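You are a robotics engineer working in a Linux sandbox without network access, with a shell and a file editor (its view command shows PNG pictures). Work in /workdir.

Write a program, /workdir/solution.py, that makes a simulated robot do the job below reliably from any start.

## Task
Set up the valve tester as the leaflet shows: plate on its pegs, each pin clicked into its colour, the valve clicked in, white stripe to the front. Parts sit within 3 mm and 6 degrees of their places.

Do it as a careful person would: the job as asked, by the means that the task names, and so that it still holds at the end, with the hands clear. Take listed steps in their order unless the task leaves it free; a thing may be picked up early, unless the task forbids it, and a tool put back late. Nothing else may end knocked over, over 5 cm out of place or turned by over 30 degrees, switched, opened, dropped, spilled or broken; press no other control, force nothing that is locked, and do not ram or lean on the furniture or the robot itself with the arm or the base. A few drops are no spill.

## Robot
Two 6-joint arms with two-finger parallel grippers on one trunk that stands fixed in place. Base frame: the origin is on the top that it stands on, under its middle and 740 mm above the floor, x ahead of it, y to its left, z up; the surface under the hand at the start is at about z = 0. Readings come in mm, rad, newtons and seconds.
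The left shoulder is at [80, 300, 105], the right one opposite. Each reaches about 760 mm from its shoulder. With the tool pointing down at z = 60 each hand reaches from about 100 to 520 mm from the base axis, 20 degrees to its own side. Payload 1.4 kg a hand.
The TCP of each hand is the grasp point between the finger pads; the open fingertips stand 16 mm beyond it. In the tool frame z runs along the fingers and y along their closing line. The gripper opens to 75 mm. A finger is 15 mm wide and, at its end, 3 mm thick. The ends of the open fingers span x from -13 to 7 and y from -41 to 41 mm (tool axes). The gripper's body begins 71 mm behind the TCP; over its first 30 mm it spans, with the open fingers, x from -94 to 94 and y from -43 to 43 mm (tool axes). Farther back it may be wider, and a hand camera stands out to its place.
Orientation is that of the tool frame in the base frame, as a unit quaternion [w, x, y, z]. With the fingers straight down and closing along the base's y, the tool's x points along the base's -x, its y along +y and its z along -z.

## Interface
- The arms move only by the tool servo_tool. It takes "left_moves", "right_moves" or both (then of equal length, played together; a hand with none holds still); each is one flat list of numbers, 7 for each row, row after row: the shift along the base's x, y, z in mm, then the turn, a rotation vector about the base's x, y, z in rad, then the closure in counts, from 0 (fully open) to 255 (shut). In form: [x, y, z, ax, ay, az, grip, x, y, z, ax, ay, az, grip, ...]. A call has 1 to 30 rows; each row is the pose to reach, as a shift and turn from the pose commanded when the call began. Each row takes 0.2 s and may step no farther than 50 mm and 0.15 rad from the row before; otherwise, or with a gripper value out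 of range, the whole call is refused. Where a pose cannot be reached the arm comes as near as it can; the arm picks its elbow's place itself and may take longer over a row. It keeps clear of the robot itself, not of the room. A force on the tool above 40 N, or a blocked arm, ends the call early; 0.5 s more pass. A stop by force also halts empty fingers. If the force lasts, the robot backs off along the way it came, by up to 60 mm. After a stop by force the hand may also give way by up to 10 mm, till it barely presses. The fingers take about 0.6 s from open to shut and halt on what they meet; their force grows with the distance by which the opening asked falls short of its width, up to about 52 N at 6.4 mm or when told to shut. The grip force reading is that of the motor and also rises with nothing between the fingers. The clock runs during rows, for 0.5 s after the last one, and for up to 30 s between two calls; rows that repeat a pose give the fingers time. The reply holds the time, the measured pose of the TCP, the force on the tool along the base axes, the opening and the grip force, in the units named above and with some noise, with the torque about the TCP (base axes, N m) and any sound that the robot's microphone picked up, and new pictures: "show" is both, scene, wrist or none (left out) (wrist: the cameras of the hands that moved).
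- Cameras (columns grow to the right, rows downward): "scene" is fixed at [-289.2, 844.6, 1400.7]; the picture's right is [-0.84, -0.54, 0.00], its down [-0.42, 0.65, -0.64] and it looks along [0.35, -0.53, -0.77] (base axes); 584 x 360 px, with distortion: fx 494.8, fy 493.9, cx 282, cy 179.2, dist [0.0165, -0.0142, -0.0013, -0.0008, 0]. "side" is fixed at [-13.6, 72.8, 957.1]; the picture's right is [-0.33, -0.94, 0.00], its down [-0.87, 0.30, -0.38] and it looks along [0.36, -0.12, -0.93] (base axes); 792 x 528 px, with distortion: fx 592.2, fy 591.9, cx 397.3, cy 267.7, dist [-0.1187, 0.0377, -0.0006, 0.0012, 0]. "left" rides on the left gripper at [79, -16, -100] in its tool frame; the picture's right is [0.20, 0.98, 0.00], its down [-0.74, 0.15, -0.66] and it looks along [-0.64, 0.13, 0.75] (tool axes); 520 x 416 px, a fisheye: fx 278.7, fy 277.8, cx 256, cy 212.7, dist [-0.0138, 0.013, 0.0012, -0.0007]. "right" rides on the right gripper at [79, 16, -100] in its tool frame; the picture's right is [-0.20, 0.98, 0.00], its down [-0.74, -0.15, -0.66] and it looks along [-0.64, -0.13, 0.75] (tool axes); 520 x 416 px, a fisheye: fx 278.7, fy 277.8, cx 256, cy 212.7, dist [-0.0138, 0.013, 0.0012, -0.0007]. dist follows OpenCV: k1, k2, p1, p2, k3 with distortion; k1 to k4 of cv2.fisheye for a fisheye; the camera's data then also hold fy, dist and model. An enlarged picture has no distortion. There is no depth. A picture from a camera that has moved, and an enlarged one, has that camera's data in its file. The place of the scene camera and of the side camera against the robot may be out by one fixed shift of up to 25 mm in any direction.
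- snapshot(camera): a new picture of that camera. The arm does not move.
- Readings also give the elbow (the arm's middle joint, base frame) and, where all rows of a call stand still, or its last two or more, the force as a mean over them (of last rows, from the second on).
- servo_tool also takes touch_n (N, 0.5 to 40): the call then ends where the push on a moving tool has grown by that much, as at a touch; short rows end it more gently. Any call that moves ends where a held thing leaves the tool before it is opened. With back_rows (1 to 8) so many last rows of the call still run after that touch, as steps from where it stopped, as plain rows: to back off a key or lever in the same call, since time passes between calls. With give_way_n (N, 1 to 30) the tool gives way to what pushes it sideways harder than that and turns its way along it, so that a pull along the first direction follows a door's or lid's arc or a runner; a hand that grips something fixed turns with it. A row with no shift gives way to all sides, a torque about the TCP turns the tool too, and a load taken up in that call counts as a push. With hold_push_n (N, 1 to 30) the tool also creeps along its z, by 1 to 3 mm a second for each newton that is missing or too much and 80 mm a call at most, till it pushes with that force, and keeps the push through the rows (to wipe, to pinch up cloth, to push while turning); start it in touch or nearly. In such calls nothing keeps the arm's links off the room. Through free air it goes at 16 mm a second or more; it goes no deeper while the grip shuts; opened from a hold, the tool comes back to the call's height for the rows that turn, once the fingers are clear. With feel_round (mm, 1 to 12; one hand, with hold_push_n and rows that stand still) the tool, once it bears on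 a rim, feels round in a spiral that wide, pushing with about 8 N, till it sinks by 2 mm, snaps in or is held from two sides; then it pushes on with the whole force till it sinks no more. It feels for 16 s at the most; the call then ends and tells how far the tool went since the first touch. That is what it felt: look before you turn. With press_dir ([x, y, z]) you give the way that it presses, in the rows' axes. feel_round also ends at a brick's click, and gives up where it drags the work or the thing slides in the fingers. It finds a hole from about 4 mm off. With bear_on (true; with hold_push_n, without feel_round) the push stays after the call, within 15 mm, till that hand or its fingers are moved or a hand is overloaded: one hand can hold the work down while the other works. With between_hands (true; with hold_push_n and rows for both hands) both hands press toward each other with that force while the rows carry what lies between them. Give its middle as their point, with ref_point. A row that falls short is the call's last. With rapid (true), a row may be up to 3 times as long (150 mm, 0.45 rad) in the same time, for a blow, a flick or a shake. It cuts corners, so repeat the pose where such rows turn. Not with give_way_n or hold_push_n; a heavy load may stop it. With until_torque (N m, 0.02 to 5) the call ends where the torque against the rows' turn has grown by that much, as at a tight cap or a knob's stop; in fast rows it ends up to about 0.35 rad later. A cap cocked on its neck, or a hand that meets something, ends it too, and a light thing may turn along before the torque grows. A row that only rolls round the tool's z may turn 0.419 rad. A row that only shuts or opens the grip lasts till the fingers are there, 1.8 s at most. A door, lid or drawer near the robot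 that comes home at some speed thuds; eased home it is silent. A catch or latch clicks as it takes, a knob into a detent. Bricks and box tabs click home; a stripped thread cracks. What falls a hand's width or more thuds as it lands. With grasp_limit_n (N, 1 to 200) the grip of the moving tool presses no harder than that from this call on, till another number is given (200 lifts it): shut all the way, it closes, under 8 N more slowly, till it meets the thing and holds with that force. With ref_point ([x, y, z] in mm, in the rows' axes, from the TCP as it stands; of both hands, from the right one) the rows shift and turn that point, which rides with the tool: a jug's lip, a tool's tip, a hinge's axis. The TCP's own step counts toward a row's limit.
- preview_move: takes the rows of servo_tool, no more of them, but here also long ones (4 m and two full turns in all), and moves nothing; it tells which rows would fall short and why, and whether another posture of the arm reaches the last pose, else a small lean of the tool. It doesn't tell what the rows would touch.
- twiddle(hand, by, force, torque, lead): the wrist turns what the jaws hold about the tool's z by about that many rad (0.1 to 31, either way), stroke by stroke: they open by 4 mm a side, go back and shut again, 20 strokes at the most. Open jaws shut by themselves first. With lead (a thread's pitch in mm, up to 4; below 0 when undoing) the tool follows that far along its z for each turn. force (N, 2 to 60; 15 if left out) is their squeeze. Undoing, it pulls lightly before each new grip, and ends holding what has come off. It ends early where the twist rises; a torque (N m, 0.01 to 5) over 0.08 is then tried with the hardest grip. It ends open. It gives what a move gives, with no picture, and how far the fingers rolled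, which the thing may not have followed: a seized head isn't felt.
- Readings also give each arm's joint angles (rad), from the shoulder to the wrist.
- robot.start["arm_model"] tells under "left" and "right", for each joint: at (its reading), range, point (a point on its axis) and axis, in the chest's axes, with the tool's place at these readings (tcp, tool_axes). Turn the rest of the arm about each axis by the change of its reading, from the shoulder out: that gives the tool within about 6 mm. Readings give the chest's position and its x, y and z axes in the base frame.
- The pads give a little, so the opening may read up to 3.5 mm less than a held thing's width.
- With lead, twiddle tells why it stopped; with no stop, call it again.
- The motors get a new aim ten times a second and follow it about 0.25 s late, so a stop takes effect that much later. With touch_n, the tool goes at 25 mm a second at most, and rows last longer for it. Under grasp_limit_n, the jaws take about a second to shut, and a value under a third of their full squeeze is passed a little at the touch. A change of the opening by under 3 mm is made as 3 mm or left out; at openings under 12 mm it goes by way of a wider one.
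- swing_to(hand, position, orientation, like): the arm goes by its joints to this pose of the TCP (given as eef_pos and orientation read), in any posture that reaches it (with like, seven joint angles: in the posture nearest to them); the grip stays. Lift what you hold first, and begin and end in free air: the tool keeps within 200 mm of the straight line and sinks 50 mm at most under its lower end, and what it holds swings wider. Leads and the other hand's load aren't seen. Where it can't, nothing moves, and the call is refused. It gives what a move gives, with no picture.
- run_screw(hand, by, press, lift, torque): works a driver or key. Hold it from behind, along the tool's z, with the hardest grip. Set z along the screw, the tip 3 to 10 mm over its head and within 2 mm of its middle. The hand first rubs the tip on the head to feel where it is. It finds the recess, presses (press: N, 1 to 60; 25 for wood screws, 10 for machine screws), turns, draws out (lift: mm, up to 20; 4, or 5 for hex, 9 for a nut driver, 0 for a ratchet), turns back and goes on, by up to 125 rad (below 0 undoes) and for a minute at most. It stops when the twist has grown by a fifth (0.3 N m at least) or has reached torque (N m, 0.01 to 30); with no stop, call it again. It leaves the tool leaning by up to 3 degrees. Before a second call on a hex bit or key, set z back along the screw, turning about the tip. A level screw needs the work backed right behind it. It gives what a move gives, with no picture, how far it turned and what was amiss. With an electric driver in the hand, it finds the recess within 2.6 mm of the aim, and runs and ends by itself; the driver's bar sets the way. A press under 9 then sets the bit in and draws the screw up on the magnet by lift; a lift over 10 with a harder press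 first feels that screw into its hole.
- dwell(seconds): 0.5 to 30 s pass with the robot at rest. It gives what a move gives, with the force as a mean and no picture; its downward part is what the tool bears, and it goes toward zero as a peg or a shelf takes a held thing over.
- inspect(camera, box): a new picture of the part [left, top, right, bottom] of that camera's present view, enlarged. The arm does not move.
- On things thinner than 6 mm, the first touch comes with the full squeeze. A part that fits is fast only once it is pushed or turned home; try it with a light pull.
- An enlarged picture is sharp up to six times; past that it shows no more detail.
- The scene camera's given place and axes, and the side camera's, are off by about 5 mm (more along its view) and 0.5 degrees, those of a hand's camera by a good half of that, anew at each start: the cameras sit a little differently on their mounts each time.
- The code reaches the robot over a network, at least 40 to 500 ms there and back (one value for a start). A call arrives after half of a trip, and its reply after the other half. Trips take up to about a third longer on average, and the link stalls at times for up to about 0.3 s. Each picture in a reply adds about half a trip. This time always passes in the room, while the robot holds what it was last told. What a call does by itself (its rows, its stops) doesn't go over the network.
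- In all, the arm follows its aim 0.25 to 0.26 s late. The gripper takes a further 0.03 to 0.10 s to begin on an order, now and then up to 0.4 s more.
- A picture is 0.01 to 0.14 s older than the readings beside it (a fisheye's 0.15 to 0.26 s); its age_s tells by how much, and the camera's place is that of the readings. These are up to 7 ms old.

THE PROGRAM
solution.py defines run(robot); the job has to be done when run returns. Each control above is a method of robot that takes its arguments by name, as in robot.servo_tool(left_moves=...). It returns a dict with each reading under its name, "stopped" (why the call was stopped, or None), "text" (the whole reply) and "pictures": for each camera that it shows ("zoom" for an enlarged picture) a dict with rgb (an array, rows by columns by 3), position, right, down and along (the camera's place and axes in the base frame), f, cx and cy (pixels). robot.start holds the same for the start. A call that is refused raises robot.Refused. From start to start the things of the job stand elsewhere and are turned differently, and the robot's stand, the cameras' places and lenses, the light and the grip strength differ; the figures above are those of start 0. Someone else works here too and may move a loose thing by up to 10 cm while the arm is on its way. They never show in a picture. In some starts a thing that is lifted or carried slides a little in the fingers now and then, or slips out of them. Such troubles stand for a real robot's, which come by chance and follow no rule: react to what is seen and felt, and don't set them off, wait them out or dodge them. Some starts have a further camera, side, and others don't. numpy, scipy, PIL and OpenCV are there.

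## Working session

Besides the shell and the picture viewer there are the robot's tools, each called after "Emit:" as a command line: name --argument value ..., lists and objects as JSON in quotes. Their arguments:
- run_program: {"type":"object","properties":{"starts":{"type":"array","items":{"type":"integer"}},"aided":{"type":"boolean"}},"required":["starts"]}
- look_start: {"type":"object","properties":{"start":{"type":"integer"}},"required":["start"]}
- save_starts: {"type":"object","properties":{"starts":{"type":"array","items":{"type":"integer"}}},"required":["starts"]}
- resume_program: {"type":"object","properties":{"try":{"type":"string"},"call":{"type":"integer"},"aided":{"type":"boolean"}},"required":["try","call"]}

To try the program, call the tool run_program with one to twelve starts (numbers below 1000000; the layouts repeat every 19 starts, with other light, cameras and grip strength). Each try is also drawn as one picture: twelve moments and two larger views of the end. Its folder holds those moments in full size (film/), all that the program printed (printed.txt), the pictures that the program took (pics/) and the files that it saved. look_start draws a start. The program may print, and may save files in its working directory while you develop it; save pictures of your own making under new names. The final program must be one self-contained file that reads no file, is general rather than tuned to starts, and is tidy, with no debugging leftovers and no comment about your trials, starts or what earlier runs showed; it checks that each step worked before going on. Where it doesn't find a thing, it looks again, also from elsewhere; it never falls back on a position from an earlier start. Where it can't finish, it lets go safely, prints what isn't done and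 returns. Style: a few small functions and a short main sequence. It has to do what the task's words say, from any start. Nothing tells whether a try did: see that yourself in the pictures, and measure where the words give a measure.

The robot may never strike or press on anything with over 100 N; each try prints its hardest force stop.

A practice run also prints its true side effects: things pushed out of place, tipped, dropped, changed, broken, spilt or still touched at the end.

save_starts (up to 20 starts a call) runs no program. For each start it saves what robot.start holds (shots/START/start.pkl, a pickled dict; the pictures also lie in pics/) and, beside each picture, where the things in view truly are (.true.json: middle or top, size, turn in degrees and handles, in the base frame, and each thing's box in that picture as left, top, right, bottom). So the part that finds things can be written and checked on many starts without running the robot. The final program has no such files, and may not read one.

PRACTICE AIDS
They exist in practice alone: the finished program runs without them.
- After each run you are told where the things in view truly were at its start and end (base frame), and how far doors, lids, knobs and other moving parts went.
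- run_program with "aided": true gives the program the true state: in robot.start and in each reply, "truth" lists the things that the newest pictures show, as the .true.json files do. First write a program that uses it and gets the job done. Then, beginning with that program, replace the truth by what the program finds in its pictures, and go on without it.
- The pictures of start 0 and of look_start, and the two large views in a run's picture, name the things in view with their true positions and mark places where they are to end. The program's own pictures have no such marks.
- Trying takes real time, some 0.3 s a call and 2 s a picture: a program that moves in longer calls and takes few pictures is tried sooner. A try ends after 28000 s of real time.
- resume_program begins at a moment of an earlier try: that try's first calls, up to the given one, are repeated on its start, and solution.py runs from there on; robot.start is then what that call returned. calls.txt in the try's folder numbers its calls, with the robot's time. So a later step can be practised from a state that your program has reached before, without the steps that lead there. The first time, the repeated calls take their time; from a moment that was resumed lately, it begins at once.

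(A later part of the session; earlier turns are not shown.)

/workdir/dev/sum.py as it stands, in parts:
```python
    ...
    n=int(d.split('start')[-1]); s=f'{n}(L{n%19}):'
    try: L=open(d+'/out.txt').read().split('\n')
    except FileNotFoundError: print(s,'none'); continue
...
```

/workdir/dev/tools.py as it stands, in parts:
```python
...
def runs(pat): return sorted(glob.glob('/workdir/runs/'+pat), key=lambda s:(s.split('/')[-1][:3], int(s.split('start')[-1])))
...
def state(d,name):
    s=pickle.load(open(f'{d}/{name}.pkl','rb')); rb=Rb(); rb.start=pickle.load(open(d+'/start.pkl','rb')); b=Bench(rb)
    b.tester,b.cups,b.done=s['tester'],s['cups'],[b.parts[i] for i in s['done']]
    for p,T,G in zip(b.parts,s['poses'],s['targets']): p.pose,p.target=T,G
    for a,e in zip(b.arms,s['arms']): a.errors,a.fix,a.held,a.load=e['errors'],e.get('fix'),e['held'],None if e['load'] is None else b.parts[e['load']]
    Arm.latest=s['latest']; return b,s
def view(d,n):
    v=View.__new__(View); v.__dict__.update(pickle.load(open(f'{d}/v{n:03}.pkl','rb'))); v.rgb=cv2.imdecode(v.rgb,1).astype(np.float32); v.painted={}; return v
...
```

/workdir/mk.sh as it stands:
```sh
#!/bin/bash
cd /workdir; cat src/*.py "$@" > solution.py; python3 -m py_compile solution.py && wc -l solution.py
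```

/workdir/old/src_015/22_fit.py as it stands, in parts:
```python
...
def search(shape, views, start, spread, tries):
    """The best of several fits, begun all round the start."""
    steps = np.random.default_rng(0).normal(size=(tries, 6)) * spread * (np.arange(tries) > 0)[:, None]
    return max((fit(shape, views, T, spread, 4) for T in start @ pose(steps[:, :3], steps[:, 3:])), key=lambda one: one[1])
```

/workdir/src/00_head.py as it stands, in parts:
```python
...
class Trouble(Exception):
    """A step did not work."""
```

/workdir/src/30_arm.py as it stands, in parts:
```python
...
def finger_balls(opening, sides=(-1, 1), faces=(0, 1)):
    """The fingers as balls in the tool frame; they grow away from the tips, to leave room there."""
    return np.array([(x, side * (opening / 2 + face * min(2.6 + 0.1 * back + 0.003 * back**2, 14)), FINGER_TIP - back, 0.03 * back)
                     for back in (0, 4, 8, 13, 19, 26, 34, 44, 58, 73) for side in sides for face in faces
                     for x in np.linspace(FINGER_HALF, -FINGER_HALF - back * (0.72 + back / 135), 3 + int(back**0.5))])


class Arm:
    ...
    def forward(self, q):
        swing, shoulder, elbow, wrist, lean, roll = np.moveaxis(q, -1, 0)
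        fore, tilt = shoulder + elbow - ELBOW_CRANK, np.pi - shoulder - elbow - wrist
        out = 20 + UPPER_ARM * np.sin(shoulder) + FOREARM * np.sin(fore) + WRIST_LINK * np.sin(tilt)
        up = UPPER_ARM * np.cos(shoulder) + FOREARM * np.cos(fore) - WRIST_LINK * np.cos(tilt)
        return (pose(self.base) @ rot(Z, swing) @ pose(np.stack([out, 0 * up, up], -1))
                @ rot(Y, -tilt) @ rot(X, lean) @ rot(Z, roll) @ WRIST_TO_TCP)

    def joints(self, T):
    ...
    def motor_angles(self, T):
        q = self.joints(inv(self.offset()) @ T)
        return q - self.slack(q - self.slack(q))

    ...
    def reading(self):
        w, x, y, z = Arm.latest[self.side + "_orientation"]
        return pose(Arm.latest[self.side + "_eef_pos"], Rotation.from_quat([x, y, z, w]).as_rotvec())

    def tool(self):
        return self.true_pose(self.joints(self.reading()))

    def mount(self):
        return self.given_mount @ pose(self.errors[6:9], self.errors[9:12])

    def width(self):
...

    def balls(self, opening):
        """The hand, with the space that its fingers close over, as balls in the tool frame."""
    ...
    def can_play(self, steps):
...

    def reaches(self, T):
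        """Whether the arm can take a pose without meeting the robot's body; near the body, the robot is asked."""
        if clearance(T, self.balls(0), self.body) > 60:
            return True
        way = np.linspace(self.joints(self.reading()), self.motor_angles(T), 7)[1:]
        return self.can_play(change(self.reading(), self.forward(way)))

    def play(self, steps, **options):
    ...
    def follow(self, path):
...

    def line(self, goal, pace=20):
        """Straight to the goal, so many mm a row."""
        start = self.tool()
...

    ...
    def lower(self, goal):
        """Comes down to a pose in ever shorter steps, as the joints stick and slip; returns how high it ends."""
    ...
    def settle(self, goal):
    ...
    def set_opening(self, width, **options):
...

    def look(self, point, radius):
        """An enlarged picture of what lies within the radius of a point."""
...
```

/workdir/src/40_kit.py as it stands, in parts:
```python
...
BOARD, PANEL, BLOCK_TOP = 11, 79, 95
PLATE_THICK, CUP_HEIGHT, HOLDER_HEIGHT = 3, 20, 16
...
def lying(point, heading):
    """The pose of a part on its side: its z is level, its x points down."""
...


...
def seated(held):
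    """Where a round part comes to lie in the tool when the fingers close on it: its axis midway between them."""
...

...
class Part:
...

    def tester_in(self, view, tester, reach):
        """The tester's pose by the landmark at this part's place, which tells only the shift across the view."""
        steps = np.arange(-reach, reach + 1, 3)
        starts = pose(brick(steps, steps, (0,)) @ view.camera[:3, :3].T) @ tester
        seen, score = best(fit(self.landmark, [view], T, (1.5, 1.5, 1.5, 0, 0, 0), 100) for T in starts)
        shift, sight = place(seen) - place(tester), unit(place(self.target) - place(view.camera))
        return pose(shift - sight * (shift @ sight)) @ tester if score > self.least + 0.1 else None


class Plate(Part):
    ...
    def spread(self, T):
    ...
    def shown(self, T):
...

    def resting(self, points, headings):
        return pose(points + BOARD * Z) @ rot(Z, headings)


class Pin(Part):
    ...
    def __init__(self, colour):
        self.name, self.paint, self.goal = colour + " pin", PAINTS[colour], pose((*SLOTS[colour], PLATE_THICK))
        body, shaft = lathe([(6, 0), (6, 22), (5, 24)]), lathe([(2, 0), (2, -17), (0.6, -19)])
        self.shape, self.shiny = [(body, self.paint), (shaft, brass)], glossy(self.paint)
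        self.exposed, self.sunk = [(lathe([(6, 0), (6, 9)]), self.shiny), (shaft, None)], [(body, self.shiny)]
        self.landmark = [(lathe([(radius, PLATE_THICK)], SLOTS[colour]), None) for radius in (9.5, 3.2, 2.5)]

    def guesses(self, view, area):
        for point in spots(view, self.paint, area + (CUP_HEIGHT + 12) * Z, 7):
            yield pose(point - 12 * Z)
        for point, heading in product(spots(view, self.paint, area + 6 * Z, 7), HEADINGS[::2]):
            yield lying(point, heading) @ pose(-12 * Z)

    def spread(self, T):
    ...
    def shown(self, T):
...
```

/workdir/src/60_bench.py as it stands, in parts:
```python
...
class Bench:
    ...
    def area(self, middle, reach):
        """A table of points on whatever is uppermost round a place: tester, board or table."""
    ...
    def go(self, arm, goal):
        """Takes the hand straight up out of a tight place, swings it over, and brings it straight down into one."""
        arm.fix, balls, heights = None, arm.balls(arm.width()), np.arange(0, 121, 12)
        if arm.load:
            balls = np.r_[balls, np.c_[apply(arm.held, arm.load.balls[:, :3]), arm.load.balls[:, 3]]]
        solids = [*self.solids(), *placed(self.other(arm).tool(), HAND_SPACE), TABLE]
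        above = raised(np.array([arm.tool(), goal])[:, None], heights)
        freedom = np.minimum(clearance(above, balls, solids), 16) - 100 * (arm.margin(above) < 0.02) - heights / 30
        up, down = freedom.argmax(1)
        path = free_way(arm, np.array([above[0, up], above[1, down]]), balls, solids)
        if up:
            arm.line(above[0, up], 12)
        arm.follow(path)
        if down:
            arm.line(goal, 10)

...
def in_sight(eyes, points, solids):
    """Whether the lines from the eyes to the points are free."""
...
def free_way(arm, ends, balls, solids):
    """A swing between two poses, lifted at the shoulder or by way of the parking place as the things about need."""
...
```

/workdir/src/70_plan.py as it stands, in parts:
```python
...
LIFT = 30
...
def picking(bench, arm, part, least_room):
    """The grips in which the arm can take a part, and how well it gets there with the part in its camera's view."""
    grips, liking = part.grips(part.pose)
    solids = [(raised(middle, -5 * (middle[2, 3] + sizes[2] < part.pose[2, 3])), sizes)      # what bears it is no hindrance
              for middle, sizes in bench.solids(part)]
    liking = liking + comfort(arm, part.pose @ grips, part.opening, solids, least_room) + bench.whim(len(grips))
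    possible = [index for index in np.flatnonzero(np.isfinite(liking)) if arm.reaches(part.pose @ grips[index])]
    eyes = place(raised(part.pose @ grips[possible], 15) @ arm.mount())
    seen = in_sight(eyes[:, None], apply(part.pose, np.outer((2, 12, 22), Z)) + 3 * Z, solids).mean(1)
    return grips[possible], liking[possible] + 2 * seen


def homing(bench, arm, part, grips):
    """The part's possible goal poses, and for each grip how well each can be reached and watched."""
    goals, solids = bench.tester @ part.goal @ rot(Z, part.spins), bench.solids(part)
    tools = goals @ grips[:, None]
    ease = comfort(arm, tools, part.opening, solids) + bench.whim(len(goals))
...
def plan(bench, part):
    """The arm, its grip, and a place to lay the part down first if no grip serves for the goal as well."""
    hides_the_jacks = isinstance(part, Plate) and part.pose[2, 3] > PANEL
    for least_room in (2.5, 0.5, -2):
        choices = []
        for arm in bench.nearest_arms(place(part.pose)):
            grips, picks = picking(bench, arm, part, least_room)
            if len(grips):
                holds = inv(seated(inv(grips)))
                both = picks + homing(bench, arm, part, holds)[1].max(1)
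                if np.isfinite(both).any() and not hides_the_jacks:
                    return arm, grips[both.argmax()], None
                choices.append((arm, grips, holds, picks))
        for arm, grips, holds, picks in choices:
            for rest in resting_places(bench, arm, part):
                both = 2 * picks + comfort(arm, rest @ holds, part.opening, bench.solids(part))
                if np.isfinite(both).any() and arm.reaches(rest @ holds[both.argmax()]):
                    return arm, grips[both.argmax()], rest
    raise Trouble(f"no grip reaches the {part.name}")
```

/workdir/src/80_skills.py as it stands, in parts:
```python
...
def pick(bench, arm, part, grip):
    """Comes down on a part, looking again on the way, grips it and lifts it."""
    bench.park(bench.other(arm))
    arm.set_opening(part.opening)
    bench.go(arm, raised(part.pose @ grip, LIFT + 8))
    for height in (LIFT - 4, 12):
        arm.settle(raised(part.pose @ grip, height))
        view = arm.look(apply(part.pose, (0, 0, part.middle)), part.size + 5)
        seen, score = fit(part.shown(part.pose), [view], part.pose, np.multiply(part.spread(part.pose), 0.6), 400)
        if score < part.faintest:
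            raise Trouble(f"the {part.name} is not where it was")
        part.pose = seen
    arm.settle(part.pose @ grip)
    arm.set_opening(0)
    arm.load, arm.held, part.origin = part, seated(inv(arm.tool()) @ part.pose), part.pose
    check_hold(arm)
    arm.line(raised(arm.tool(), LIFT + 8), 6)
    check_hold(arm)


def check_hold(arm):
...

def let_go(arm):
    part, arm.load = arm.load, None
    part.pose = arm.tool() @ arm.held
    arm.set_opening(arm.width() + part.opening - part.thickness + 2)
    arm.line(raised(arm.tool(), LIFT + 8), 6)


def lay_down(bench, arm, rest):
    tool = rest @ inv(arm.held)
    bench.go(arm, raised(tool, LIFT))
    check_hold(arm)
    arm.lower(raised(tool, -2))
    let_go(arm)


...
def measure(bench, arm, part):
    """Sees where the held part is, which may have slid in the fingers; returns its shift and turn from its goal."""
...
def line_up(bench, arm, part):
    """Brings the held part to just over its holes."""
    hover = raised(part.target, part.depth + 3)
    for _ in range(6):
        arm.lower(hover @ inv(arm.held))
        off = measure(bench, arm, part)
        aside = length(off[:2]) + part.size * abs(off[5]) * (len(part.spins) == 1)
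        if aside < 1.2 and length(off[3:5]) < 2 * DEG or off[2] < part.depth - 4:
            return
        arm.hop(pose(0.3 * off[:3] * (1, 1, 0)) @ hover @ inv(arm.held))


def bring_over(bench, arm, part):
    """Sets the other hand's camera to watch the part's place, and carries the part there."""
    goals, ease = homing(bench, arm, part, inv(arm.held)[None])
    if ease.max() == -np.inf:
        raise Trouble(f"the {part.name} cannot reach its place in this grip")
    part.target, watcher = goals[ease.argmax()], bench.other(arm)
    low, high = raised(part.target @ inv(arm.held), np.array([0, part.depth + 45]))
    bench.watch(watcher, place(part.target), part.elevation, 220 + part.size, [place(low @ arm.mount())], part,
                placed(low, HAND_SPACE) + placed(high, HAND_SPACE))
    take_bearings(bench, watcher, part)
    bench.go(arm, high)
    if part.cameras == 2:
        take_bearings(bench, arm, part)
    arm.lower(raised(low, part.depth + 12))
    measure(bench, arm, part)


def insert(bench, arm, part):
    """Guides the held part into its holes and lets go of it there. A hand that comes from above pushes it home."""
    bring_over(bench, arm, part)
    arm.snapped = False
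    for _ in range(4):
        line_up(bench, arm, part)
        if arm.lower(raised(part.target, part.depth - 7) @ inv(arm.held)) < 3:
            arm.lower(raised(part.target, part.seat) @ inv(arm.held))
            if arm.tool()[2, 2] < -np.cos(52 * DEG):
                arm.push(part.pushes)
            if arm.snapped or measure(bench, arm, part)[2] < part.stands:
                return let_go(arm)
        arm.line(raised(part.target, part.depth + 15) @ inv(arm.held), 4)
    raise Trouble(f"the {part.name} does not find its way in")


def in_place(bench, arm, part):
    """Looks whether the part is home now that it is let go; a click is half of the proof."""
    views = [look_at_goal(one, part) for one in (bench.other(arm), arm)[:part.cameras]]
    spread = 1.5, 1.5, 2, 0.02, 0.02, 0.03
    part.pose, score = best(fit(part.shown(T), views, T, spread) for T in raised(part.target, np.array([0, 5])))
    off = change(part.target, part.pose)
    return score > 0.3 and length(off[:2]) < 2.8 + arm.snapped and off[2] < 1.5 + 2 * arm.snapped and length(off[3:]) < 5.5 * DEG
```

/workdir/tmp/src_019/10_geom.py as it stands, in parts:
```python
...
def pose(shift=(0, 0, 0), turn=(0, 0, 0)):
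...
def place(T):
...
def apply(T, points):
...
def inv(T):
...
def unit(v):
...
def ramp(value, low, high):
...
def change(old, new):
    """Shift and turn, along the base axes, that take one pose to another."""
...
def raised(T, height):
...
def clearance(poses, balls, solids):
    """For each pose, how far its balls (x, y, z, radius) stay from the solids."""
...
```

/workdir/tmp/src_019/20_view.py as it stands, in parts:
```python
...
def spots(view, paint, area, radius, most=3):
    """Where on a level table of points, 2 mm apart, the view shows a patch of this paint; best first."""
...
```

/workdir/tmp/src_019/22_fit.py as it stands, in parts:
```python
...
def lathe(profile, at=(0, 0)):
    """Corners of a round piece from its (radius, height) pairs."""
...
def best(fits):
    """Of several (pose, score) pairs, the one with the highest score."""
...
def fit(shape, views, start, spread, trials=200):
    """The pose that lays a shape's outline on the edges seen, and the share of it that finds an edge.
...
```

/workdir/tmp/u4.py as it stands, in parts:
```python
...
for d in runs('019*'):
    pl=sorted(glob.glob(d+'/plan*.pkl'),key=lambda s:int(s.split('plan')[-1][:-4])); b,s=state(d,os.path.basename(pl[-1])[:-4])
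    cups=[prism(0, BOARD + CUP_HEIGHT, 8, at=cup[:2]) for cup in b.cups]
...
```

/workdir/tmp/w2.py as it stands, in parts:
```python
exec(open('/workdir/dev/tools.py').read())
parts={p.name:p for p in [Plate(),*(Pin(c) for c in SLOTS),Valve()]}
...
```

View /workdir/tmp/a.png

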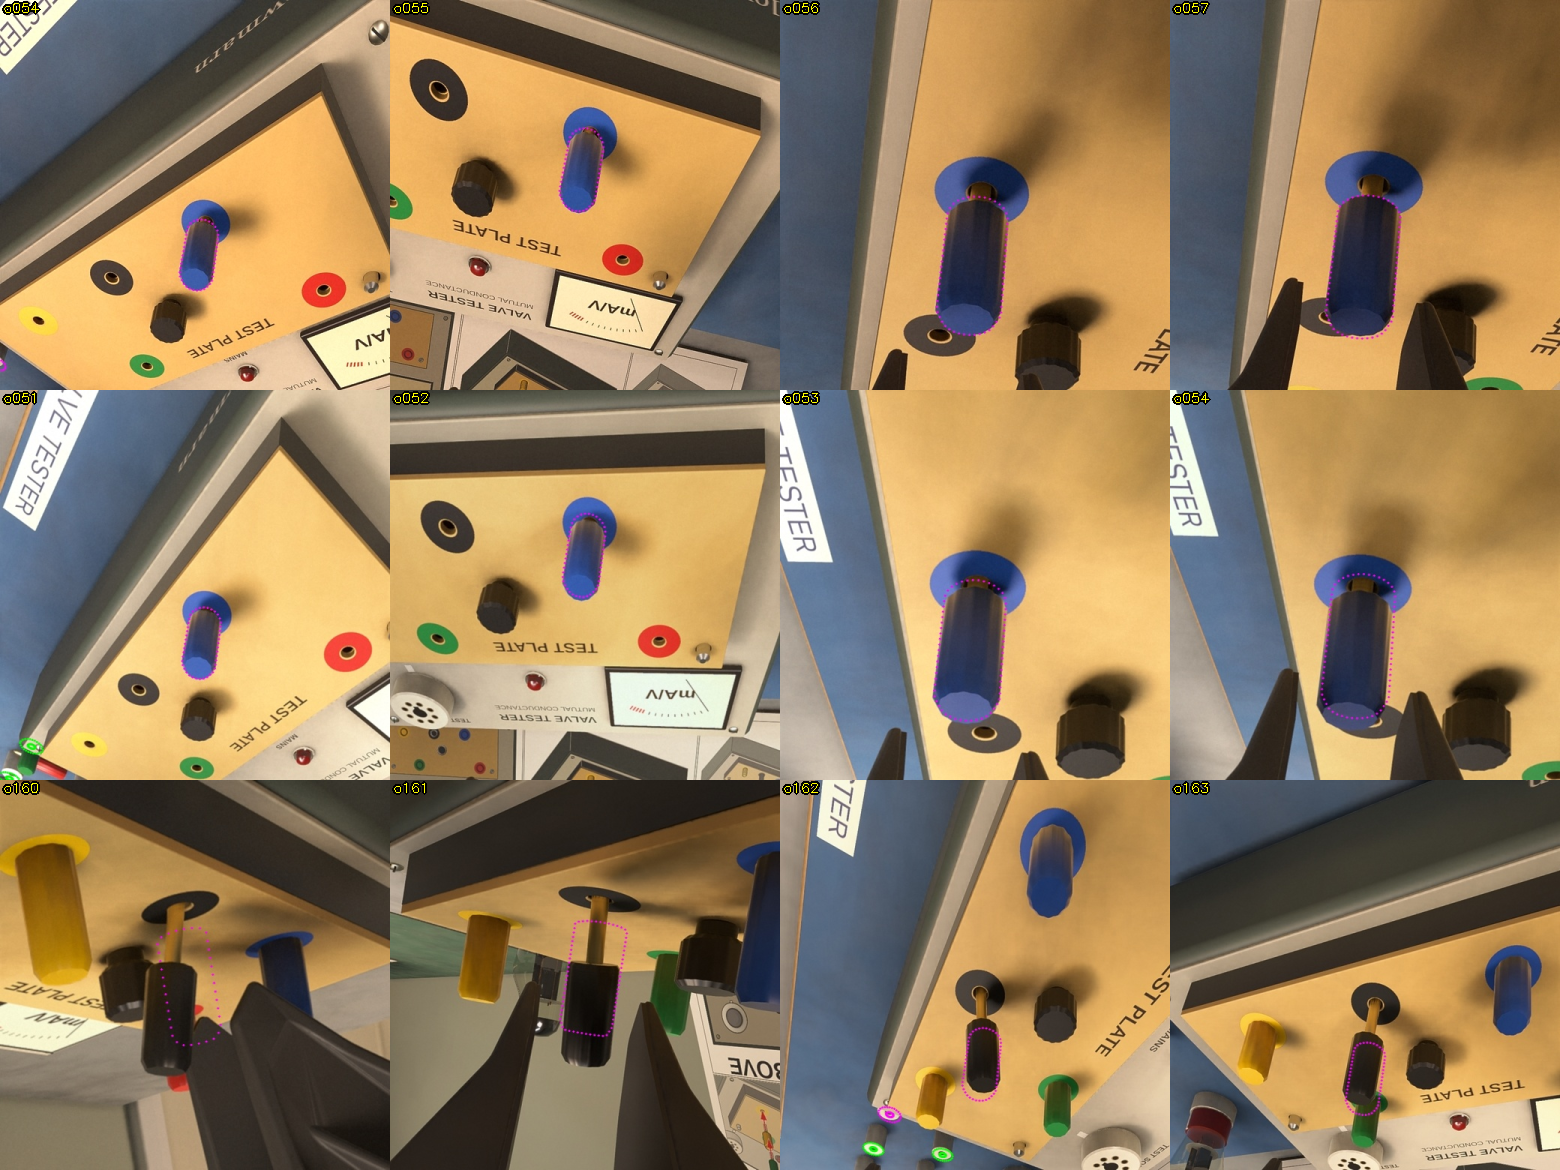

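```bash
cd /workdir && export OMP_NUM_THREADS=1 && cat > tmp/w3.py <<'E'
exec(open('/workdir/dev/tools.py').read())
import re
for d in runs('020*'):
    L=open(d+'/out.txt').read().split('\n')
    for i,l in enumerate(L):
        m=re.search(r'\[(\d+) .*STUDY (\w+) pin v(\d+) ([\d.]+) \[(.*?)\]',l)
        if not m or float(m.group(5).split()[2])<90: continue
        pl=sorted(glob.glob(d+'/plan*.pkl'),key=lambda s:abs(int(s.split('plan')[-1][:-4])-int(m.group(1)))); b,s=state(d,os.path.basename(pl[0])[:-4])
        vs=[view(d,int(m.group(3))+k) for k in (0,1)]
        out=f'{d[-3:]} v{vs[0].n} {m.group(2):6} old {m.group(4)}'
        for p in b.parts[1:6]:
            if p in b.done: continue
            body=p.shape[0][0]; sh=[(body,p.shiny),(body,None)]; res=[]
            for v,o in permutations(vs):
                for h in (6,15):
                    T=raised(b.tester@p.goal,h); sp=(3,3,2.5,.01*h,.01*h,0)
                    T,sc=fit(sh,[v],T,sp,100); res.append((T,.7*sc+.3*fit(sh,[o],T,sp,100)[1]))
            T,sc=best(res); c=change(b.tester@p.goal,T)
            out+=f' | {p.name[:3]} {sc:.2f}'+(f' {c[:3].round(1)} lean {np.degrees(c[3:5]).round()}' if p.name.startswith(m.group(2)) else '')
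        print(out,flush=True)
E
python tmp/w3.py
```

```text
152 v66 red    old 0.71 | red 0.84 [-0.1 -0.9  4.9] lean [ 0. -0.] | yel 0.00 | gre 0.13 | bla 0.00
153 v54 blue   old 0.52 | blu 0.77 [ 0.4 -0.8  5.8] lean [-0. -2.] | red 0.31 | yel 0.11 | gre 0.14 | bla 0.23
153 v100 yellow old 0.70 | yel 0.81 [0.3 0.8 5. ] lean [1. 1.] | gre 0.25 | bla 0.35
153 v134 green  old 0.68 | gre 0.83 [ 1.  -0.2  6.2] lean [ 1. -0.] | bla 0.19
154 v60 blue   old 0.51 | blu 0.74 [-2.7 -0.4 10.8] lean [-0. -8.] | red 0.26 | yel 0.00 | gre 0.15 | bla 0.34
154 v114 green  old 0.55 | gre 0.77 [-1.4 -4.2 12.3] lean [ 8. -2.] | bla 0.30
154 v140 black  old 0.67 | bla 0.76 [-0.4 -3.8 11.5] lean [ 8. -3.]
159 v101 yellow old 0.72 | yel 0.85 [0.3 1.1 5.9] lean [ 1. -0.] | gre 0.22 | bla 0.19
162 v51 blue   old 0.50 | blu 0.72 [0.5 0.6 5.5] lean [-0. -1.] | red 0.34 | yel 0.05 | gre 0.17 | bla 0.24
162 v55 blue   old 0.45 | blu 0.66 [-0.5 -0.8  5.1] lean [-2. -1.] | red 0.28 | yel 0.08 | gre 0.12 | bla 0.19
163 v83 green  old 0.54 | gre 0.77 [-0.2  0.6  5.6] lean [2. 1.] | bla 0.24
163 v113 black  old 0.59 | bla 0.75 [0.4 0.3 6. ] lean [ 1. -1.]
164 v47 blue   old 0.52 | blu 0.68 [ 0.  -0.   5.3] lean [-1. -2.] | red 0.21 | yel 0.15 | gre 0.19 | bla 0.13
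164 v125 black  old 0.80 | bla 0.90 [1.8 0.2 7.2] lean [ 1. -0.]
166 v104 green  old 0.63 | gre 0.81 [ 0.2 -2.7 12. ] lean [7. 1.] | bla 0.19
166 v142 black  old 0.62 | bla 0.21 [-2.   4.2  4.4] lean [ 0. -1.]
166 v162 black  old 0.40 | bla 0.97 [ 3.2 -2.8 16.3] lean [4. 3.]
166 v166 black  old 0.40 | bla 0.96 [ 3.  -2.4 15.5] lean [2. 8.]
166 v182 black  old 0.48 | bla 0.97 [ 2.7 -1.7 16.1] lean [4. 8.]
168 v73 yellow old 0.61 | yel 0.77 [-3.7 -0.5 12.3] lean [-0. -6.] | gre 0.20 | bla 0.36
168 v111 black  old 0.75 | bla 0.87 [0.2 1.2 6.2] lean [1. 1.]
169 v54 blue   old 0.50 | blu 0.73 [1.1 1.7 5.8] lean [ 0. -1.] | red 0.29 | yel 0.11 | gre 0.13 | bla 0.23
169 v114 green  old 0.59 | gre 0.81 [1.1 0.1 4.5] lean [-2. -1.] | bla 0.10
```

```bash
cd /workdir && rm -rf tmp/src_020 && cp -r src tmp/src_020 && cat > tmp/ed1.py <<'E'
import re
def sub(f,a,b):
    s=open(f).read(); assert s.count(a)==1,(f,a,s.count(a)); open(f,'w').write(s.replace(a,b))
A,K,B,P,S,M=('src/30_arm.py','src/40_kit.py','src/60_bench.py','src/70_plan.py','src/80_skills.py','src/90_main.py')
sub(A,'''        """Whether the arm can take a pose without meeting the robot's body; near the body, the robot is asked."""
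        if clearance(T, self.balls(0), self.body) > 60:
            return True
        way = np.linspace(self.joints(self.reading()), self.motor_angles(T), 7)[1:]
        return self.can_play(change(self.reading(), self.forward(way)))
''','''        """Whether the hand can come down to a pose clear of the robot's body; near the body, the robot is asked."""
        if clearance(T, self.balls(0), self.body) > 70:
            return True
        nearer = pose(6 * unit((self.base - place(T)) * (1, 1, 0))) @ T
        descent = self.motor_angles(raised(nearer, np.array([45, 30, 15, 0])))
        way = np.r_[np.linspace(self.joints(self.reading()), descent[0], 6)[1:-1], descent]
        return self.can_play(change(self.reading(), self.forward(way)))
''')
sub(B,'''        path = free_way(arm, np.array([above[0, up], above[1, down]]), balls, solids)
        if up:
            arm.line(above[0, up], 12)
        arm.follow(path)
''','''        if up:
            arm.line(above[0, up], 12)
        arm.follow(free_way(arm, np.array([arm.tool(), above[1, down]]), balls, solids))
''')
sub(K,'''        self.exposed, self.sunk = [(lathe([(6, 0), (6, 9)]), self.shiny), (shaft, None)], [(body, self.shiny)]
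''','''        self.exposed = [(lathe([(6, 0), (6, 9)]), self.shiny), (shaft, None)]
        self.sunk = [(body, self.shiny), (body, None)]
''')
sub(K,'''        for point in spots(view, self.paint, area + (CUP_HEIGHT + 12) * Z, 7):
''','''        for point in spots(view, self.paint, area + (np.where(area[..., 2:] > PANEL, 6, CUP_HEIGHT) + 12) * Z, 7):
''')
sub(K,'''    def tester_in(self, view, tester, reach):
        """The tester's pose by''','''    def firm(self, grips):
        """Which of the grips hold well enough to guide the part in."""
        return True

    def tester_in(self, view, tester, reach):
        """The tester's pose by''')
sub(K,'''    def resting(self, points, headings):
        return lying(''','''    def firm(self, grips):
        return abs(apply(grips, 13 * Z)[:, 2] - 11) < 9

    def resting(self, points, headings):
        return lying(''')
sub(P,'''    possible = [index for index in np.flatnonzero(np.isfinite(liking)) if arm.reaches(part.pose @ grips[index])]
    eyes = place(raised(part.pose @ grips[possible], 15) @ arm.mount())
    seen = in_sight(eyes[:, None], apply(part.pose, np.outer((2, 12, 22), Z)) + 3 * Z, solids).mean(1)
    return grips[possible], liking[possible] + 2 * seen
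''','''    possible = [index for index in np.flatnonzero(np.isfinite(liking)) if arm.reaches(part.pose @ grips[index])]
    grips, liking = grips[possible], liking[possible]
    if possible:
        eyes = place(raised(part.pose @ grips, 15) @ arm.mount())
        seen = in_sight(eyes[:, None], apply(part.pose, np.outer((2, 12, 22), Z)) + 3 * Z, solids).mean(1)
        squeezed = part.pose @ grips @ seated(inv(grips))
        liking += 2 * seen * ramp(unit(eyes - place(part.pose))[:, 2], 0, 0.45)
        liking += np.minimum(clearance(squeezed, part.balls, solids), 0)
    return grips, liking
''')
sub(P,'''                both = picks + homing(bench, arm, part, holds)[1].max(1)
''','''                both = np.where(part.firm(holds), picks + homing(bench, arm, part, holds)[1].max(1), -np.inf)
''')
sub(S,'''    for height in (LIFT - 4, 12):
        arm.settle(raised(part.pose @ grip, height))
        view = arm.look(apply(part.pose, (0, 0, part.middle)), part.size + 5)
        seen, score = fit(part.shown(part.pose), [view], part.pose, np.multiply(part.spread(part.pose), 0.6), 400)
        if score < part.faintest:
            raise Trouble(f"the {part.name} is not where it was")
        part.pose = seen
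    arm.settle(part.pose @ grip)
    arm.set_opening(0)
    arm.load, arm.held, part.origin = part, seated(inv(arm.tool()) @ part.pose), part.pose
    check_hold(arm)
    arm.line(raised(arm.tool(), LIFT + 8), 6)
    check_hold(arm)
''','''    if not any([look_again(arm, part, grip, height) for height in (LIFT - 4, 14)]):
        raise Trouble(f"the {part.name} is not where it was")
    arm.settle(part.pose @ grip)
    arm.load, arm.held, part.origin = part, seated(inv(arm.tool()) @ part.pose), part.pose
    arm.set_opening(0, grasp_limit_n=20)
    check_hold(arm)
    arm.line(raised(arm.tool(), LIFT + 8), 6)
    arm.set_opening(0, grasp_limit_n=200)
    check_hold(arm)


def look_again(arm, part, grip, height):
    """From so high over the grip, puts the part's pose right; tells whether the part is seen."""
    arm.settle(raised(part.pose @ grip, height))
    view = arm.look(apply(part.pose, (0, 0, part.middle)), part.size + 5)
    seen, score = fit(part.shown(part.pose), [view], part.pose, np.multiply(part.spread(part.pose), 0.6), 400)
    if score > part.faintest:
        part.pose = seen
    return score > part.faintest
''')
sub(S,'''def let_go(arm):
    part, arm.load = arm.load, None
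    part.pose = arm.tool() @ arm.held
    arm.set_opening(arm.width() + part.opening - part.thickness + 2)
    arm.line(raised(arm.tool(), LIFT + 8), 6)
''','''def let_go(bench, arm):
    """Opens as wide as there is room for, and draws the fingers back before they rise."""
    part, solids = arm.load, bench.solids()
    widths = arm.width() + part.opening - part.thickness + np.array([2, 6, 10, 14])
    arm.set_opening(max(widths, key=lambda w: min(clearance(arm.tool(), finger_balls(w), solids), 3) + w / 10))
    arm.load, part.pose = None, arm.tool() @ arm.held
    arm.line(arm.tool() @ pose(-14 * Z), 4)
    arm.line(raised(arm.tool(), LIFT), 6)
''')
sub(S,'''    arm.lower(raised(tool, -2))
    let_go(arm)
''','''    arm.lower(raised(tool, -2))
    let_go(bench, arm)
''')
sub(S,'return let_go(arm)','return let_go(bench, arm)')
sub(S,'''    hover = raised(part.target, part.depth + 3)
''','''    hover = raised(part.target, part.depth + 3)
    arm.lower(raised(hover, 9) @ inv(arm.held))
    measure(bench, arm, part)
''')
sub(S,'''    arm.lower(raised(low, part.depth + 12))
    measure(bench, arm, part)
''','')
sub(S,'''        arm.line(raised(part.target, part.depth + 15) @ inv(arm.held), 4)
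''','''        arm.line(raised(part.target, part.depth + 25) @ inv(arm.held), 4)
''')
sub(S,'''    spread = 1.5, 1.5, 2, 0.02, 0.02, 0.03
    part.pose, score = best(fit(part.shown(T), views, T, spread) for T in raised(part.target, np.array([0, 5])))
''','''    spread, looser = np.array([(1.5, 1.5, 2, 0.02, 0.02, 0.03), (0.1, 0.1, 0, 0.004, 0.004, 0)])
    part.pose, score = best(fit(part.shown(part.target), views, raised(part.target, proud), spread + proud * looser)
                            for proud in (0, 5, 10, 15))
''')
sub(S,'return score > 0.3 and','return score > part.least and')
E
python tmp/ed1.py && grep -h "fit in_place" runs/020*/out.txt | head -0; for p in plate valve; do for d in runs/020* runs/019*; do awk "/===== $p/,/inserted/" $d/out.txt | grep "fit in_place" | tail -1 | sed 's/.*\] \([01]\.[0-9]*\) moved.*/\1/; s/.*better \([01]\.[0-9]*\) .*/\1/'; done | tr '\n' ' '; echo; done
```

```text
0.93 0.90 0.94 0.93 0.93 0.89 0.94 0.81 0.94 0.79 
0.59 0.66 0.57 0.61 0.60 0.61 0.60 0.59 0.61 0.56 
```

```bash
cd /workdir && export OMP_NUM_THREADS=1 && ./mk.sh dev/harness.py && (python dev/fake.py 280 1 & python dev/fake.py 330 2; wait) 2>&1 | cut -c1-220
```

```text
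1380 solution.py
[[1, 2, 2, 2, 1, 1, 1], [1, 1, 1, 2, 1, 2, 1], [1, 1, 2, 2, 2, 1, 1], [1, 2, 1, 2, 2, 1, 1]]
[243.  75.] blac r[t25 h90 m0.55]->[t25 h105 m0.54] watch d288 e19 x0.61 1s
[[1, 1, 2, 2, 2, 1, 1], [1, 2, 2, 1, 2, 1, 1], [1, 2, 1, 2, 1, 1, 1], [1, 2, 2, 2, 1, 6, 1]]
```

Emit:
run_program --starts '[171,172,173,178,181,182,183,185,187,188]'

```text
start 171: the program ran to its end; ended at 1026 s after 637 calls; force stops 0; side effects: none; picture: runs/021_start171/film.png
truly, at the start (base frame, mm): punched test plate middle [353.0, 255.0, 21.0], turned -70.0 degrees; red pin middle [283.0, -239.0, 17.0], turned 102.0 degrees; blue pin middle [342.0, -280.0, 34.0], turned -90.0 degrees; black pin middle [292.0, -305.0, 34.0], turned -90.0 degrees; green pin middle [278.0, -204.0, 17.0], turned 35.0 degrees; yellow pin middle [342.0, -230.0, 34.0], turned -90.0 degrees; red based valve middle [422.0, -250.0, 67.0], turned -65.0 degrees; card valve tester middle [362.0, -25.0, 58.0], turned -90.0 degrees; blue job board middle [357.0, -25.0, 16.0], turned -90.0 degrees; valve tester leaflet middle [619.0, 1.0, 133.0], turned -92.0 degrees
truly, at the end (base frame, mm): punched test plate middle [324.0, -25.0, 105.0], turned -90.0 degrees; red pin middle [350.0, 40.0, 101.0], turned 79.0 degrees; blue pin middle [298.0, 14.0, 101.0], turned -74.0 degrees; black pin middle [298.0, -38.0, 101.0], turned -89.0 degrees; green pin middle [350.0, -64.0, 101.0], turned -179.0 degrees; yellow pin middle [298.0, -90.0, 101.0], turned -89.0 degrees; red based valve middle [412.0, -103.0, 135.0], turned -89.0 degrees; card valve tester middle [362.0, -25.0, 58.0], turned -90.0 degrees; blue job board middle [357.0, -25.0, 16.0], turned -90.0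 degrees
Setback: the left arm stopped: stopped in row 8 (left hand): the held thing left the tool; the commanded pose is now the measured one.
Setback: the right arm stopped: stopped in row 8 (right hand): the held thing left the tool; the commanded pose is now the measured one.
Setback: the valve is not between the fingers.

start 172: the program ran to its end; ended at 1996 s after 1182 calls; force stops 1, the hardest at 41 N; side effects: none; picture: runs/021_start172/film.png
truly, at the start (base frame, mm): punched test plate middle [346.0, 301.0, 21.0], turned 148.0 degrees; red pin middle [292.0, -205.0, 34.0], turned -90.0 degrees; blue pin middle [325.0, -223.0, 17.0], turned 4.0 degrees; black pin middle [292.0, -255.0, 34.0], turned -90.0 degrees; green pin middle [283.0, -134.0, 17.0], turned -2.0 degrees; yellow pin middle [321.0, -179.0, 17.0], turned -95.0 degrees; red based valve middle [422.0, -200.0, 67.0], turned -65.0 degrees; card valve tester middle [362.0, 25.0, 58.0], turned -90.0 degrees; blue job board middle [357.0, 25.0, 16.0], turned -90.0 degrees; valve tester leaflet middle [627.0, 41.0, 133.0], turned -90.0 degrees
truly, at the end (base frame, mm): punched test plate middle [325.0, 26.0, 105.0], turned -90.0 degrees; red pin middle [351.0, 90.0, 101.0], turned -61.0 degrees; blue pin middle [299.0, 64.0, 101.0], turned -77.0 degrees; black pin middle [299.0, 12.0, 101.0], turned -91.0 degrees; green pin middle [351.0, -14.0, 101.0], turned 128.0 degrees; yellow pin middle [299.0, -40.0, 101.0], turned 166.0 degrees; red based valve middle [413.0, -53.0, 135.0], turned -89.0 degrees; card valve tester middle [363.0, 25.0, 58.0], turned -90.0 degrees; blue job board middle [358.0, 25.0, 16.0], turned -90.0 degrees; valve tester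 leaflet middle [627.0, 41.0, 133.0], turned -90.0 degrees
Setback: the plate is not where it was.
Setback: the blue pin is not where it was.
Setback: the blue pin is not where it was.
Setback: the right arm stopped: stopped in row 4 (right hand): the force on the tool passed its limit at 41 N (the readings are from after the stop); the commanded pose is now the measured one.

start 173: the simulator could not run this start; take another

start 178: the program ran to its end; ended at 910 s after 660 calls; force stops 0; side effects: none; picture: runs/021_start178/film.png
truly, at the start (base frame, mm): punched test plate middle [307.0, 287.0, 21.0], turned -86.0 degrees; red pin middle [242.0, -205.0, 34.0], turned -90.0 degrees; blue pin middle [292.0, -230.0, 34.0], turned -90.0 degrees; black pin middle [242.0, -255.0, 34.0], turned -90.0 degrees; green pin middle [242.0, -155.0, 34.0], turned -90.0 degrees; yellow pin middle [278.0, -187.0, 17.0], turned -35.0 degrees; red based valve middle [372.0, -200.0, 67.0], turned -65.0 degrees; card valve tester middle [312.0, 25.0, 58.0], turned -90.0 degrees; valve tester leaflet middle [575.0, 49.0, 133.0], turned -89.0 degrees; blue job board middle [307.0, 25.0, 16.0], turned -90.0 degrees
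truly, at the end (base frame, mm): punched test plate middle [274.0, 25.0, 105.0], turned -90.0 degrees; red pin middle [300.0, 90.0, 101.0], turned -44.0 degrees; blue pin middle [248.0, 64.0, 101.0], turned -43.0 degrees; black pin middle [248.0, 12.0, 101.0], turned -59.0 degrees; green pin middle [300.0, -14.0, 101.0], turned -73.0 degrees; yellow pin middle [248.0, -40.0, 101.0], turned -142.0 degrees; red based valve middle [362.0, -53.0, 135.0], turned -90.0 degrees; card valve tester middle [312.0, 25.0, 58.0], turned -90.0 degrees; blue job board middle [307.0, 25.0, 16.0], turned -90.0 degrees; valve tester leaflet middle [575.0, 49.0, 133.0], turned -89.0 degrees

start 181: the program ran to its end; ended at 1153 s after 1019 calls; force stops 0; side effects: none; picture: runs/021_start181/film.png
truly, at the start (base frame, mm): punched test plate middle [307.0, 237.0, 21.0], turned -86.0 degrees; red pin middle [257.0, -243.0, 17.0], turned 128.0 degrees; blue pin middle [276.0, -284.0, 17.0], turned -32.0 degrees; black pin middle [242.0, -305.0, 34.0], turned -90.0 degrees; green pin middle [242.0, -205.0, 34.0], turned -90.0 degrees; yellow pin middle [292.0, -230.0, 34.0], turned -90.0 degrees; red based valve middle [372.0, -250.0, 67.0], turned -65.0 degrees; card valve tester middle [312.0, -25.0, 58.0], turned -90.0 degrees; blue job board middle [307.0, -25.0, 16.0], turned -90.0 degrees; valve tester leaflet middle [563.0, -28.0, 133.0], turned -91.0 degrees
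truly, at the end (base frame, mm): punched test plate middle [275.0, -24.0, 105.0], turned -90.0 degrees; red pin middle [301.0, 41.0, 101.0], turned 135.0 degrees; blue pin middle [249.0, 15.0, 101.0], turned -69.0 degrees; black pin middle [249.0, -37.0, 101.0], turned -88.0 degrees; green pin middle [300.0, -63.0, 101.0], turned -89.0 degrees; yellow pin middle [248.0, -89.0, 101.0], turned -75.0 degrees; red based valve middle [362.0, -103.0, 135.0], turned -90.0 degrees; card valve tester middle [312.0, -24.0, 58.0], turned -90.0 degrees; blue job board middle [307.0, -25.0, 16.0], turned -90.0 degrees; valve tester leaflet middle [563.0, -28.0, 133.0], turned -91.0 degrees
Setback: the red pin does not find its way in.

start 182: the program ran to its end; ended at 891 s after 583 calls; force stops 0; side effects: none; picture: runs/021_start182/film.png
truly, at the start (base frame, mm): punched test plate middle [357.0, 187.0, 21.0], turned -86.0 degrees; red pin middle [292.0, -305.0, 34.0], turned -90.0 degrees; blue pin middle [342.0, -330.0, 34.0], turned -90.0 degrees; black pin middle [299.0, -336.0, 17.0], turned 33.0 degrees; green pin middle [302.0, -266.0, 17.0], turned -9.0 degrees; yellow pin middle [342.0, -280.0, 34.0], turned -90.0 degrees; red based valve middle [422.0, -302.0, 67.0], turned -64.0 degrees; card valve tester middle [362.0, -75.0, 58.0], turned -90.0 degrees; blue job board middle [357.0, -75.0, 16.0], turned -90.0 degrees; valve tester leaflet middle [614.0, -49.0, 133.0], turned -90.0 degrees
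truly, at the end (base frame, mm): punched test plate middle [325.0, -75.0, 105.0], turned -90.0 degrees; red pin middle [350.0, -10.0, 101.0], turned -89.0 degrees; blue pin middle [298.0, -36.0, 101.0], turned -90.0 degrees; black pin middle [298.0, -88.0, 101.0], turned 170.0 degrees; green pin middle [350.0, -114.0, 101.0], turned 170.0 degrees; yellow pin middle [298.0, -140.0, 101.0], turned -90.0 degrees; red based valve middle [412.0, -153.0, 135.0], turned -90.0 degrees; card valve tester middle [362.0, -75.0, 58.0], turned -90.0 degrees; blue job board middle [357.0, -75.0, 16.0], turned -90.0 degrees; valve tester leaflet middle [614.0, -49.0, 133.0], turned -90.0 degrees

start 183: the program ran to its end; ended at 848 s after 738 calls; force stops 0; side effects: none; picture: runs/021_start183/film.png
truly, at the start (base frame, mm): punched test plate middle [307.0, 287.0, 21.0], turned -86.0 degrees; red pin middle [242.0, -205.0, 34.0], turned -90.0 degrees; blue pin middle [276.0, -245.0, 17.0], turned 36.0 degrees; black pin middle [227.0, -264.0, 17.0], turned -102.0 degrees; green pin middle [242.0, -155.0, 34.0], turned -90.0 degrees; yellow pin middle [292.0, -180.0, 34.0], turned -90.0 degrees; red based valve middle [372.0, -200.0, 67.0], turned -65.0 degrees; card valve tester middle [312.0, 25.0, 58.0], turned -90.0 degrees; valve tester leaflet middle [564.0, 50.0, 133.0], turned -91.0 degrees; blue job board middle [307.0, 25.0, 16.0], turned -90.0 degrees
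truly, at the end (base frame, mm): punched test plate middle [274.0, 25.0, 105.0], turned -90.0 degrees; red pin middle [300.0, 90.0, 101.0], turned -92.0 degrees; blue pin middle [248.0, 64.0, 101.0], turned -166.0 degrees; black pin middle [248.0, 12.0, 101.0], turned -127.0 degrees; green pin middle [300.0, -14.0, 101.0], turned -76.0 degrees; yellow pin middle [248.0, -40.0, 101.0], turned -76.0 degrees; red based valve middle [362.0, -53.0, 135.0], turned -90.0 degrees; card valve tester middle [312.0, 25.0, 58.0], turned -90.0 degrees; blue job board middle [307.0, 25.0, 16.0], turned -90.0 degrees; valve tester leaflet middle [564.0, 50.0, 133.0], turned -91.0 degrees

start 185: the program ran to its end; ended at 1089 s after 866 calls; force stops 0; side effects: none; picture: runs/021_start185/film.png
truly, at the start (base frame, mm): punched test plate middle [294.0, 288.0, 21.0], turned -168.0 degrees; red pin middle [242.0, -205.0, 34.0], turned -90.0 degrees; blue pin middle [292.0, -230.0, 34.0], turned -90.0 degrees; black pin middle [259.0, -258.0, 17.0], turned 6.0 degrees; green pin middle [264.0, -140.0, 17.0], turned 21.0 degrees; yellow pin middle [292.0, -180.0, 34.0], turned -90.0 degrees; red based valve middle [372.0, -200.0, 67.0], turned -65.0 degrees; card valve tester middle [312.0, 25.0, 58.0], turned -90.0 degrees; blue job board middle [307.0, 25.0, 16.0], turned -90.0 degrees; valve tester leaflet middle [563.0, 0.0, 133.0], turned -89.0 degrees
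truly, at the end (base frame, mm): punched test plate middle [274.0, 25.0, 105.0], turned -90.0 degrees; red pin middle [300.0, 90.0, 101.0], turned -92.0 degrees; blue pin middle [248.0, 64.0, 101.0], turned -90.0 degrees; black pin middle [248.0, 12.0, 101.0], turned -66.0 degrees; green pin middle [300.0, -14.0, 101.0], turned -79.0 degrees; yellow pin middle [248.0, -40.0, 101.0], turned -61.0 degrees; red based valve middle [362.0, -53.0, 135.0], turned -90.0 degrees; card valve tester middle [312.0, 25.0, 58.0], turned -90.0 degrees; blue job board middle [307.0, 25.0, 16.0], turned -90.0 degrees; valve tester leaflet middle [563.0, 0.0, 133.0], turned -89.0 degrees

start 187: the program ran to its end; ended at 889 s after 593 calls; force stops 0; side effects: none; picture: runs/021_start187/film.png
truly, at the start (base frame, mm): punched test plate middle [357.0, 237.0, 21.0], turned -86.0 degrees; red pin middle [292.0, -255.0, 34.0], turned -90.0 degrees; blue pin middle [342.0, -280.0, 34.0], turned -90.0 degrees; black pin middle [310.0, -288.0, 17.0], turned 37.0 degrees; green pin middle [292.0, -205.0, 34.0], turned -90.0 degrees; yellow pin middle [354.0, -240.0, 17.0], turned 124.0 degrees; red based valve middle [422.0, -250.0, 67.0], turned -65.0 degrees; card valve tester middle [362.0, -25.0, 58.0], turned -90.0 degrees; blue job board middle [357.0, -25.0, 16.0], turned -90.0 degrees; valve tester leaflet middle [625.0, -35.0, 133.0], turned -90.0 degrees
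truly, at the end (base frame, mm): punched test plate middle [325.0, -25.0, 105.0], turned -90.0 degrees; red pin middle [350.0, 40.0, 101.0], turned -87.0 degrees; blue pin middle [298.0, 14.0, 101.0], turned -75.0 degrees; black pin middle [298.0, -38.0, 101.0], turned 95.0 degrees; green pin middle [350.0, -64.0, 101.0], turned -90.0 degrees; yellow pin middle [298.0, -90.0, 101.0], turned 148.0 degrees; red based valve middle [412.0, -103.0, 135.0], turned -90.0 degrees; card valve tester middle [362.0, -25.0, 58.0], turned -90.0 degrees; blue job board middle [357.0, -25.0, 16.0], turned -90.0 degrees; valve tester leaflet middle [625.0, -35.0, 133.0], turned -90.0 degrees

start 188: the program ran to its end; ended at 977 s after 583 calls; force stops 0; side effects: none; picture: runs/021_start188/film.png
truly, at the start (base frame, mm): punched test plate middle [357.0, 337.0, 21.0], turned -86.0 degrees; red pin middle [292.0, -155.0, 34.0], turned -90.0 degrees; blue pin middle [324.0, -168.0, 17.0], turned 20.0 degrees; black pin middle [292.0, -205.0, 34.0], turned -90.0 degrees; green pin middle [276.0, -120.0, 17.0], turned 10.0 degrees; yellow pin middle [342.0, -130.0, 34.0], turned -90.0 degrees; red based valve middle [422.0, -150.0, 67.0], turned -65.0 degrees; card valve tester middle [362.0, 75.0, 58.0], turned -90.0 degrees; blue job board middle [357.0, 75.0, 16.0], turned -90.0 degrees; valve tester leaflet middle [623.0, 90.0, 133.0], turned -91.0 degrees
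truly, at the end (base frame, mm): punched test plate middle [324.0, 75.0, 105.0], turned -90.0 degrees; red pin middle [350.0, 140.0, 101.0], turned -46.0 degrees; blue pin middle [298.0, 114.0, 101.0], turned 146.0 degrees; black pin middle [298.0, 62.0, 101.0], turned -61.0 degrees; green pin middle [350.0, 36.0, 101.0], turned -64.0 degrees; yellow pin middle [298.0, 10.0, 101.0], turned -76.0 degrees; red based valve middle [412.0, -3.0, 135.0], turned -90.0 degrees; card valve tester middle [362.0, 75.0, 58.0], turned -90.0 degrees; blue job board middle [357.0, 75.0, 16.0], turned -90.0 degrees; valve tester leaflet middle [623.0, 90.0, 133.0], turned -91.0 degrees
```

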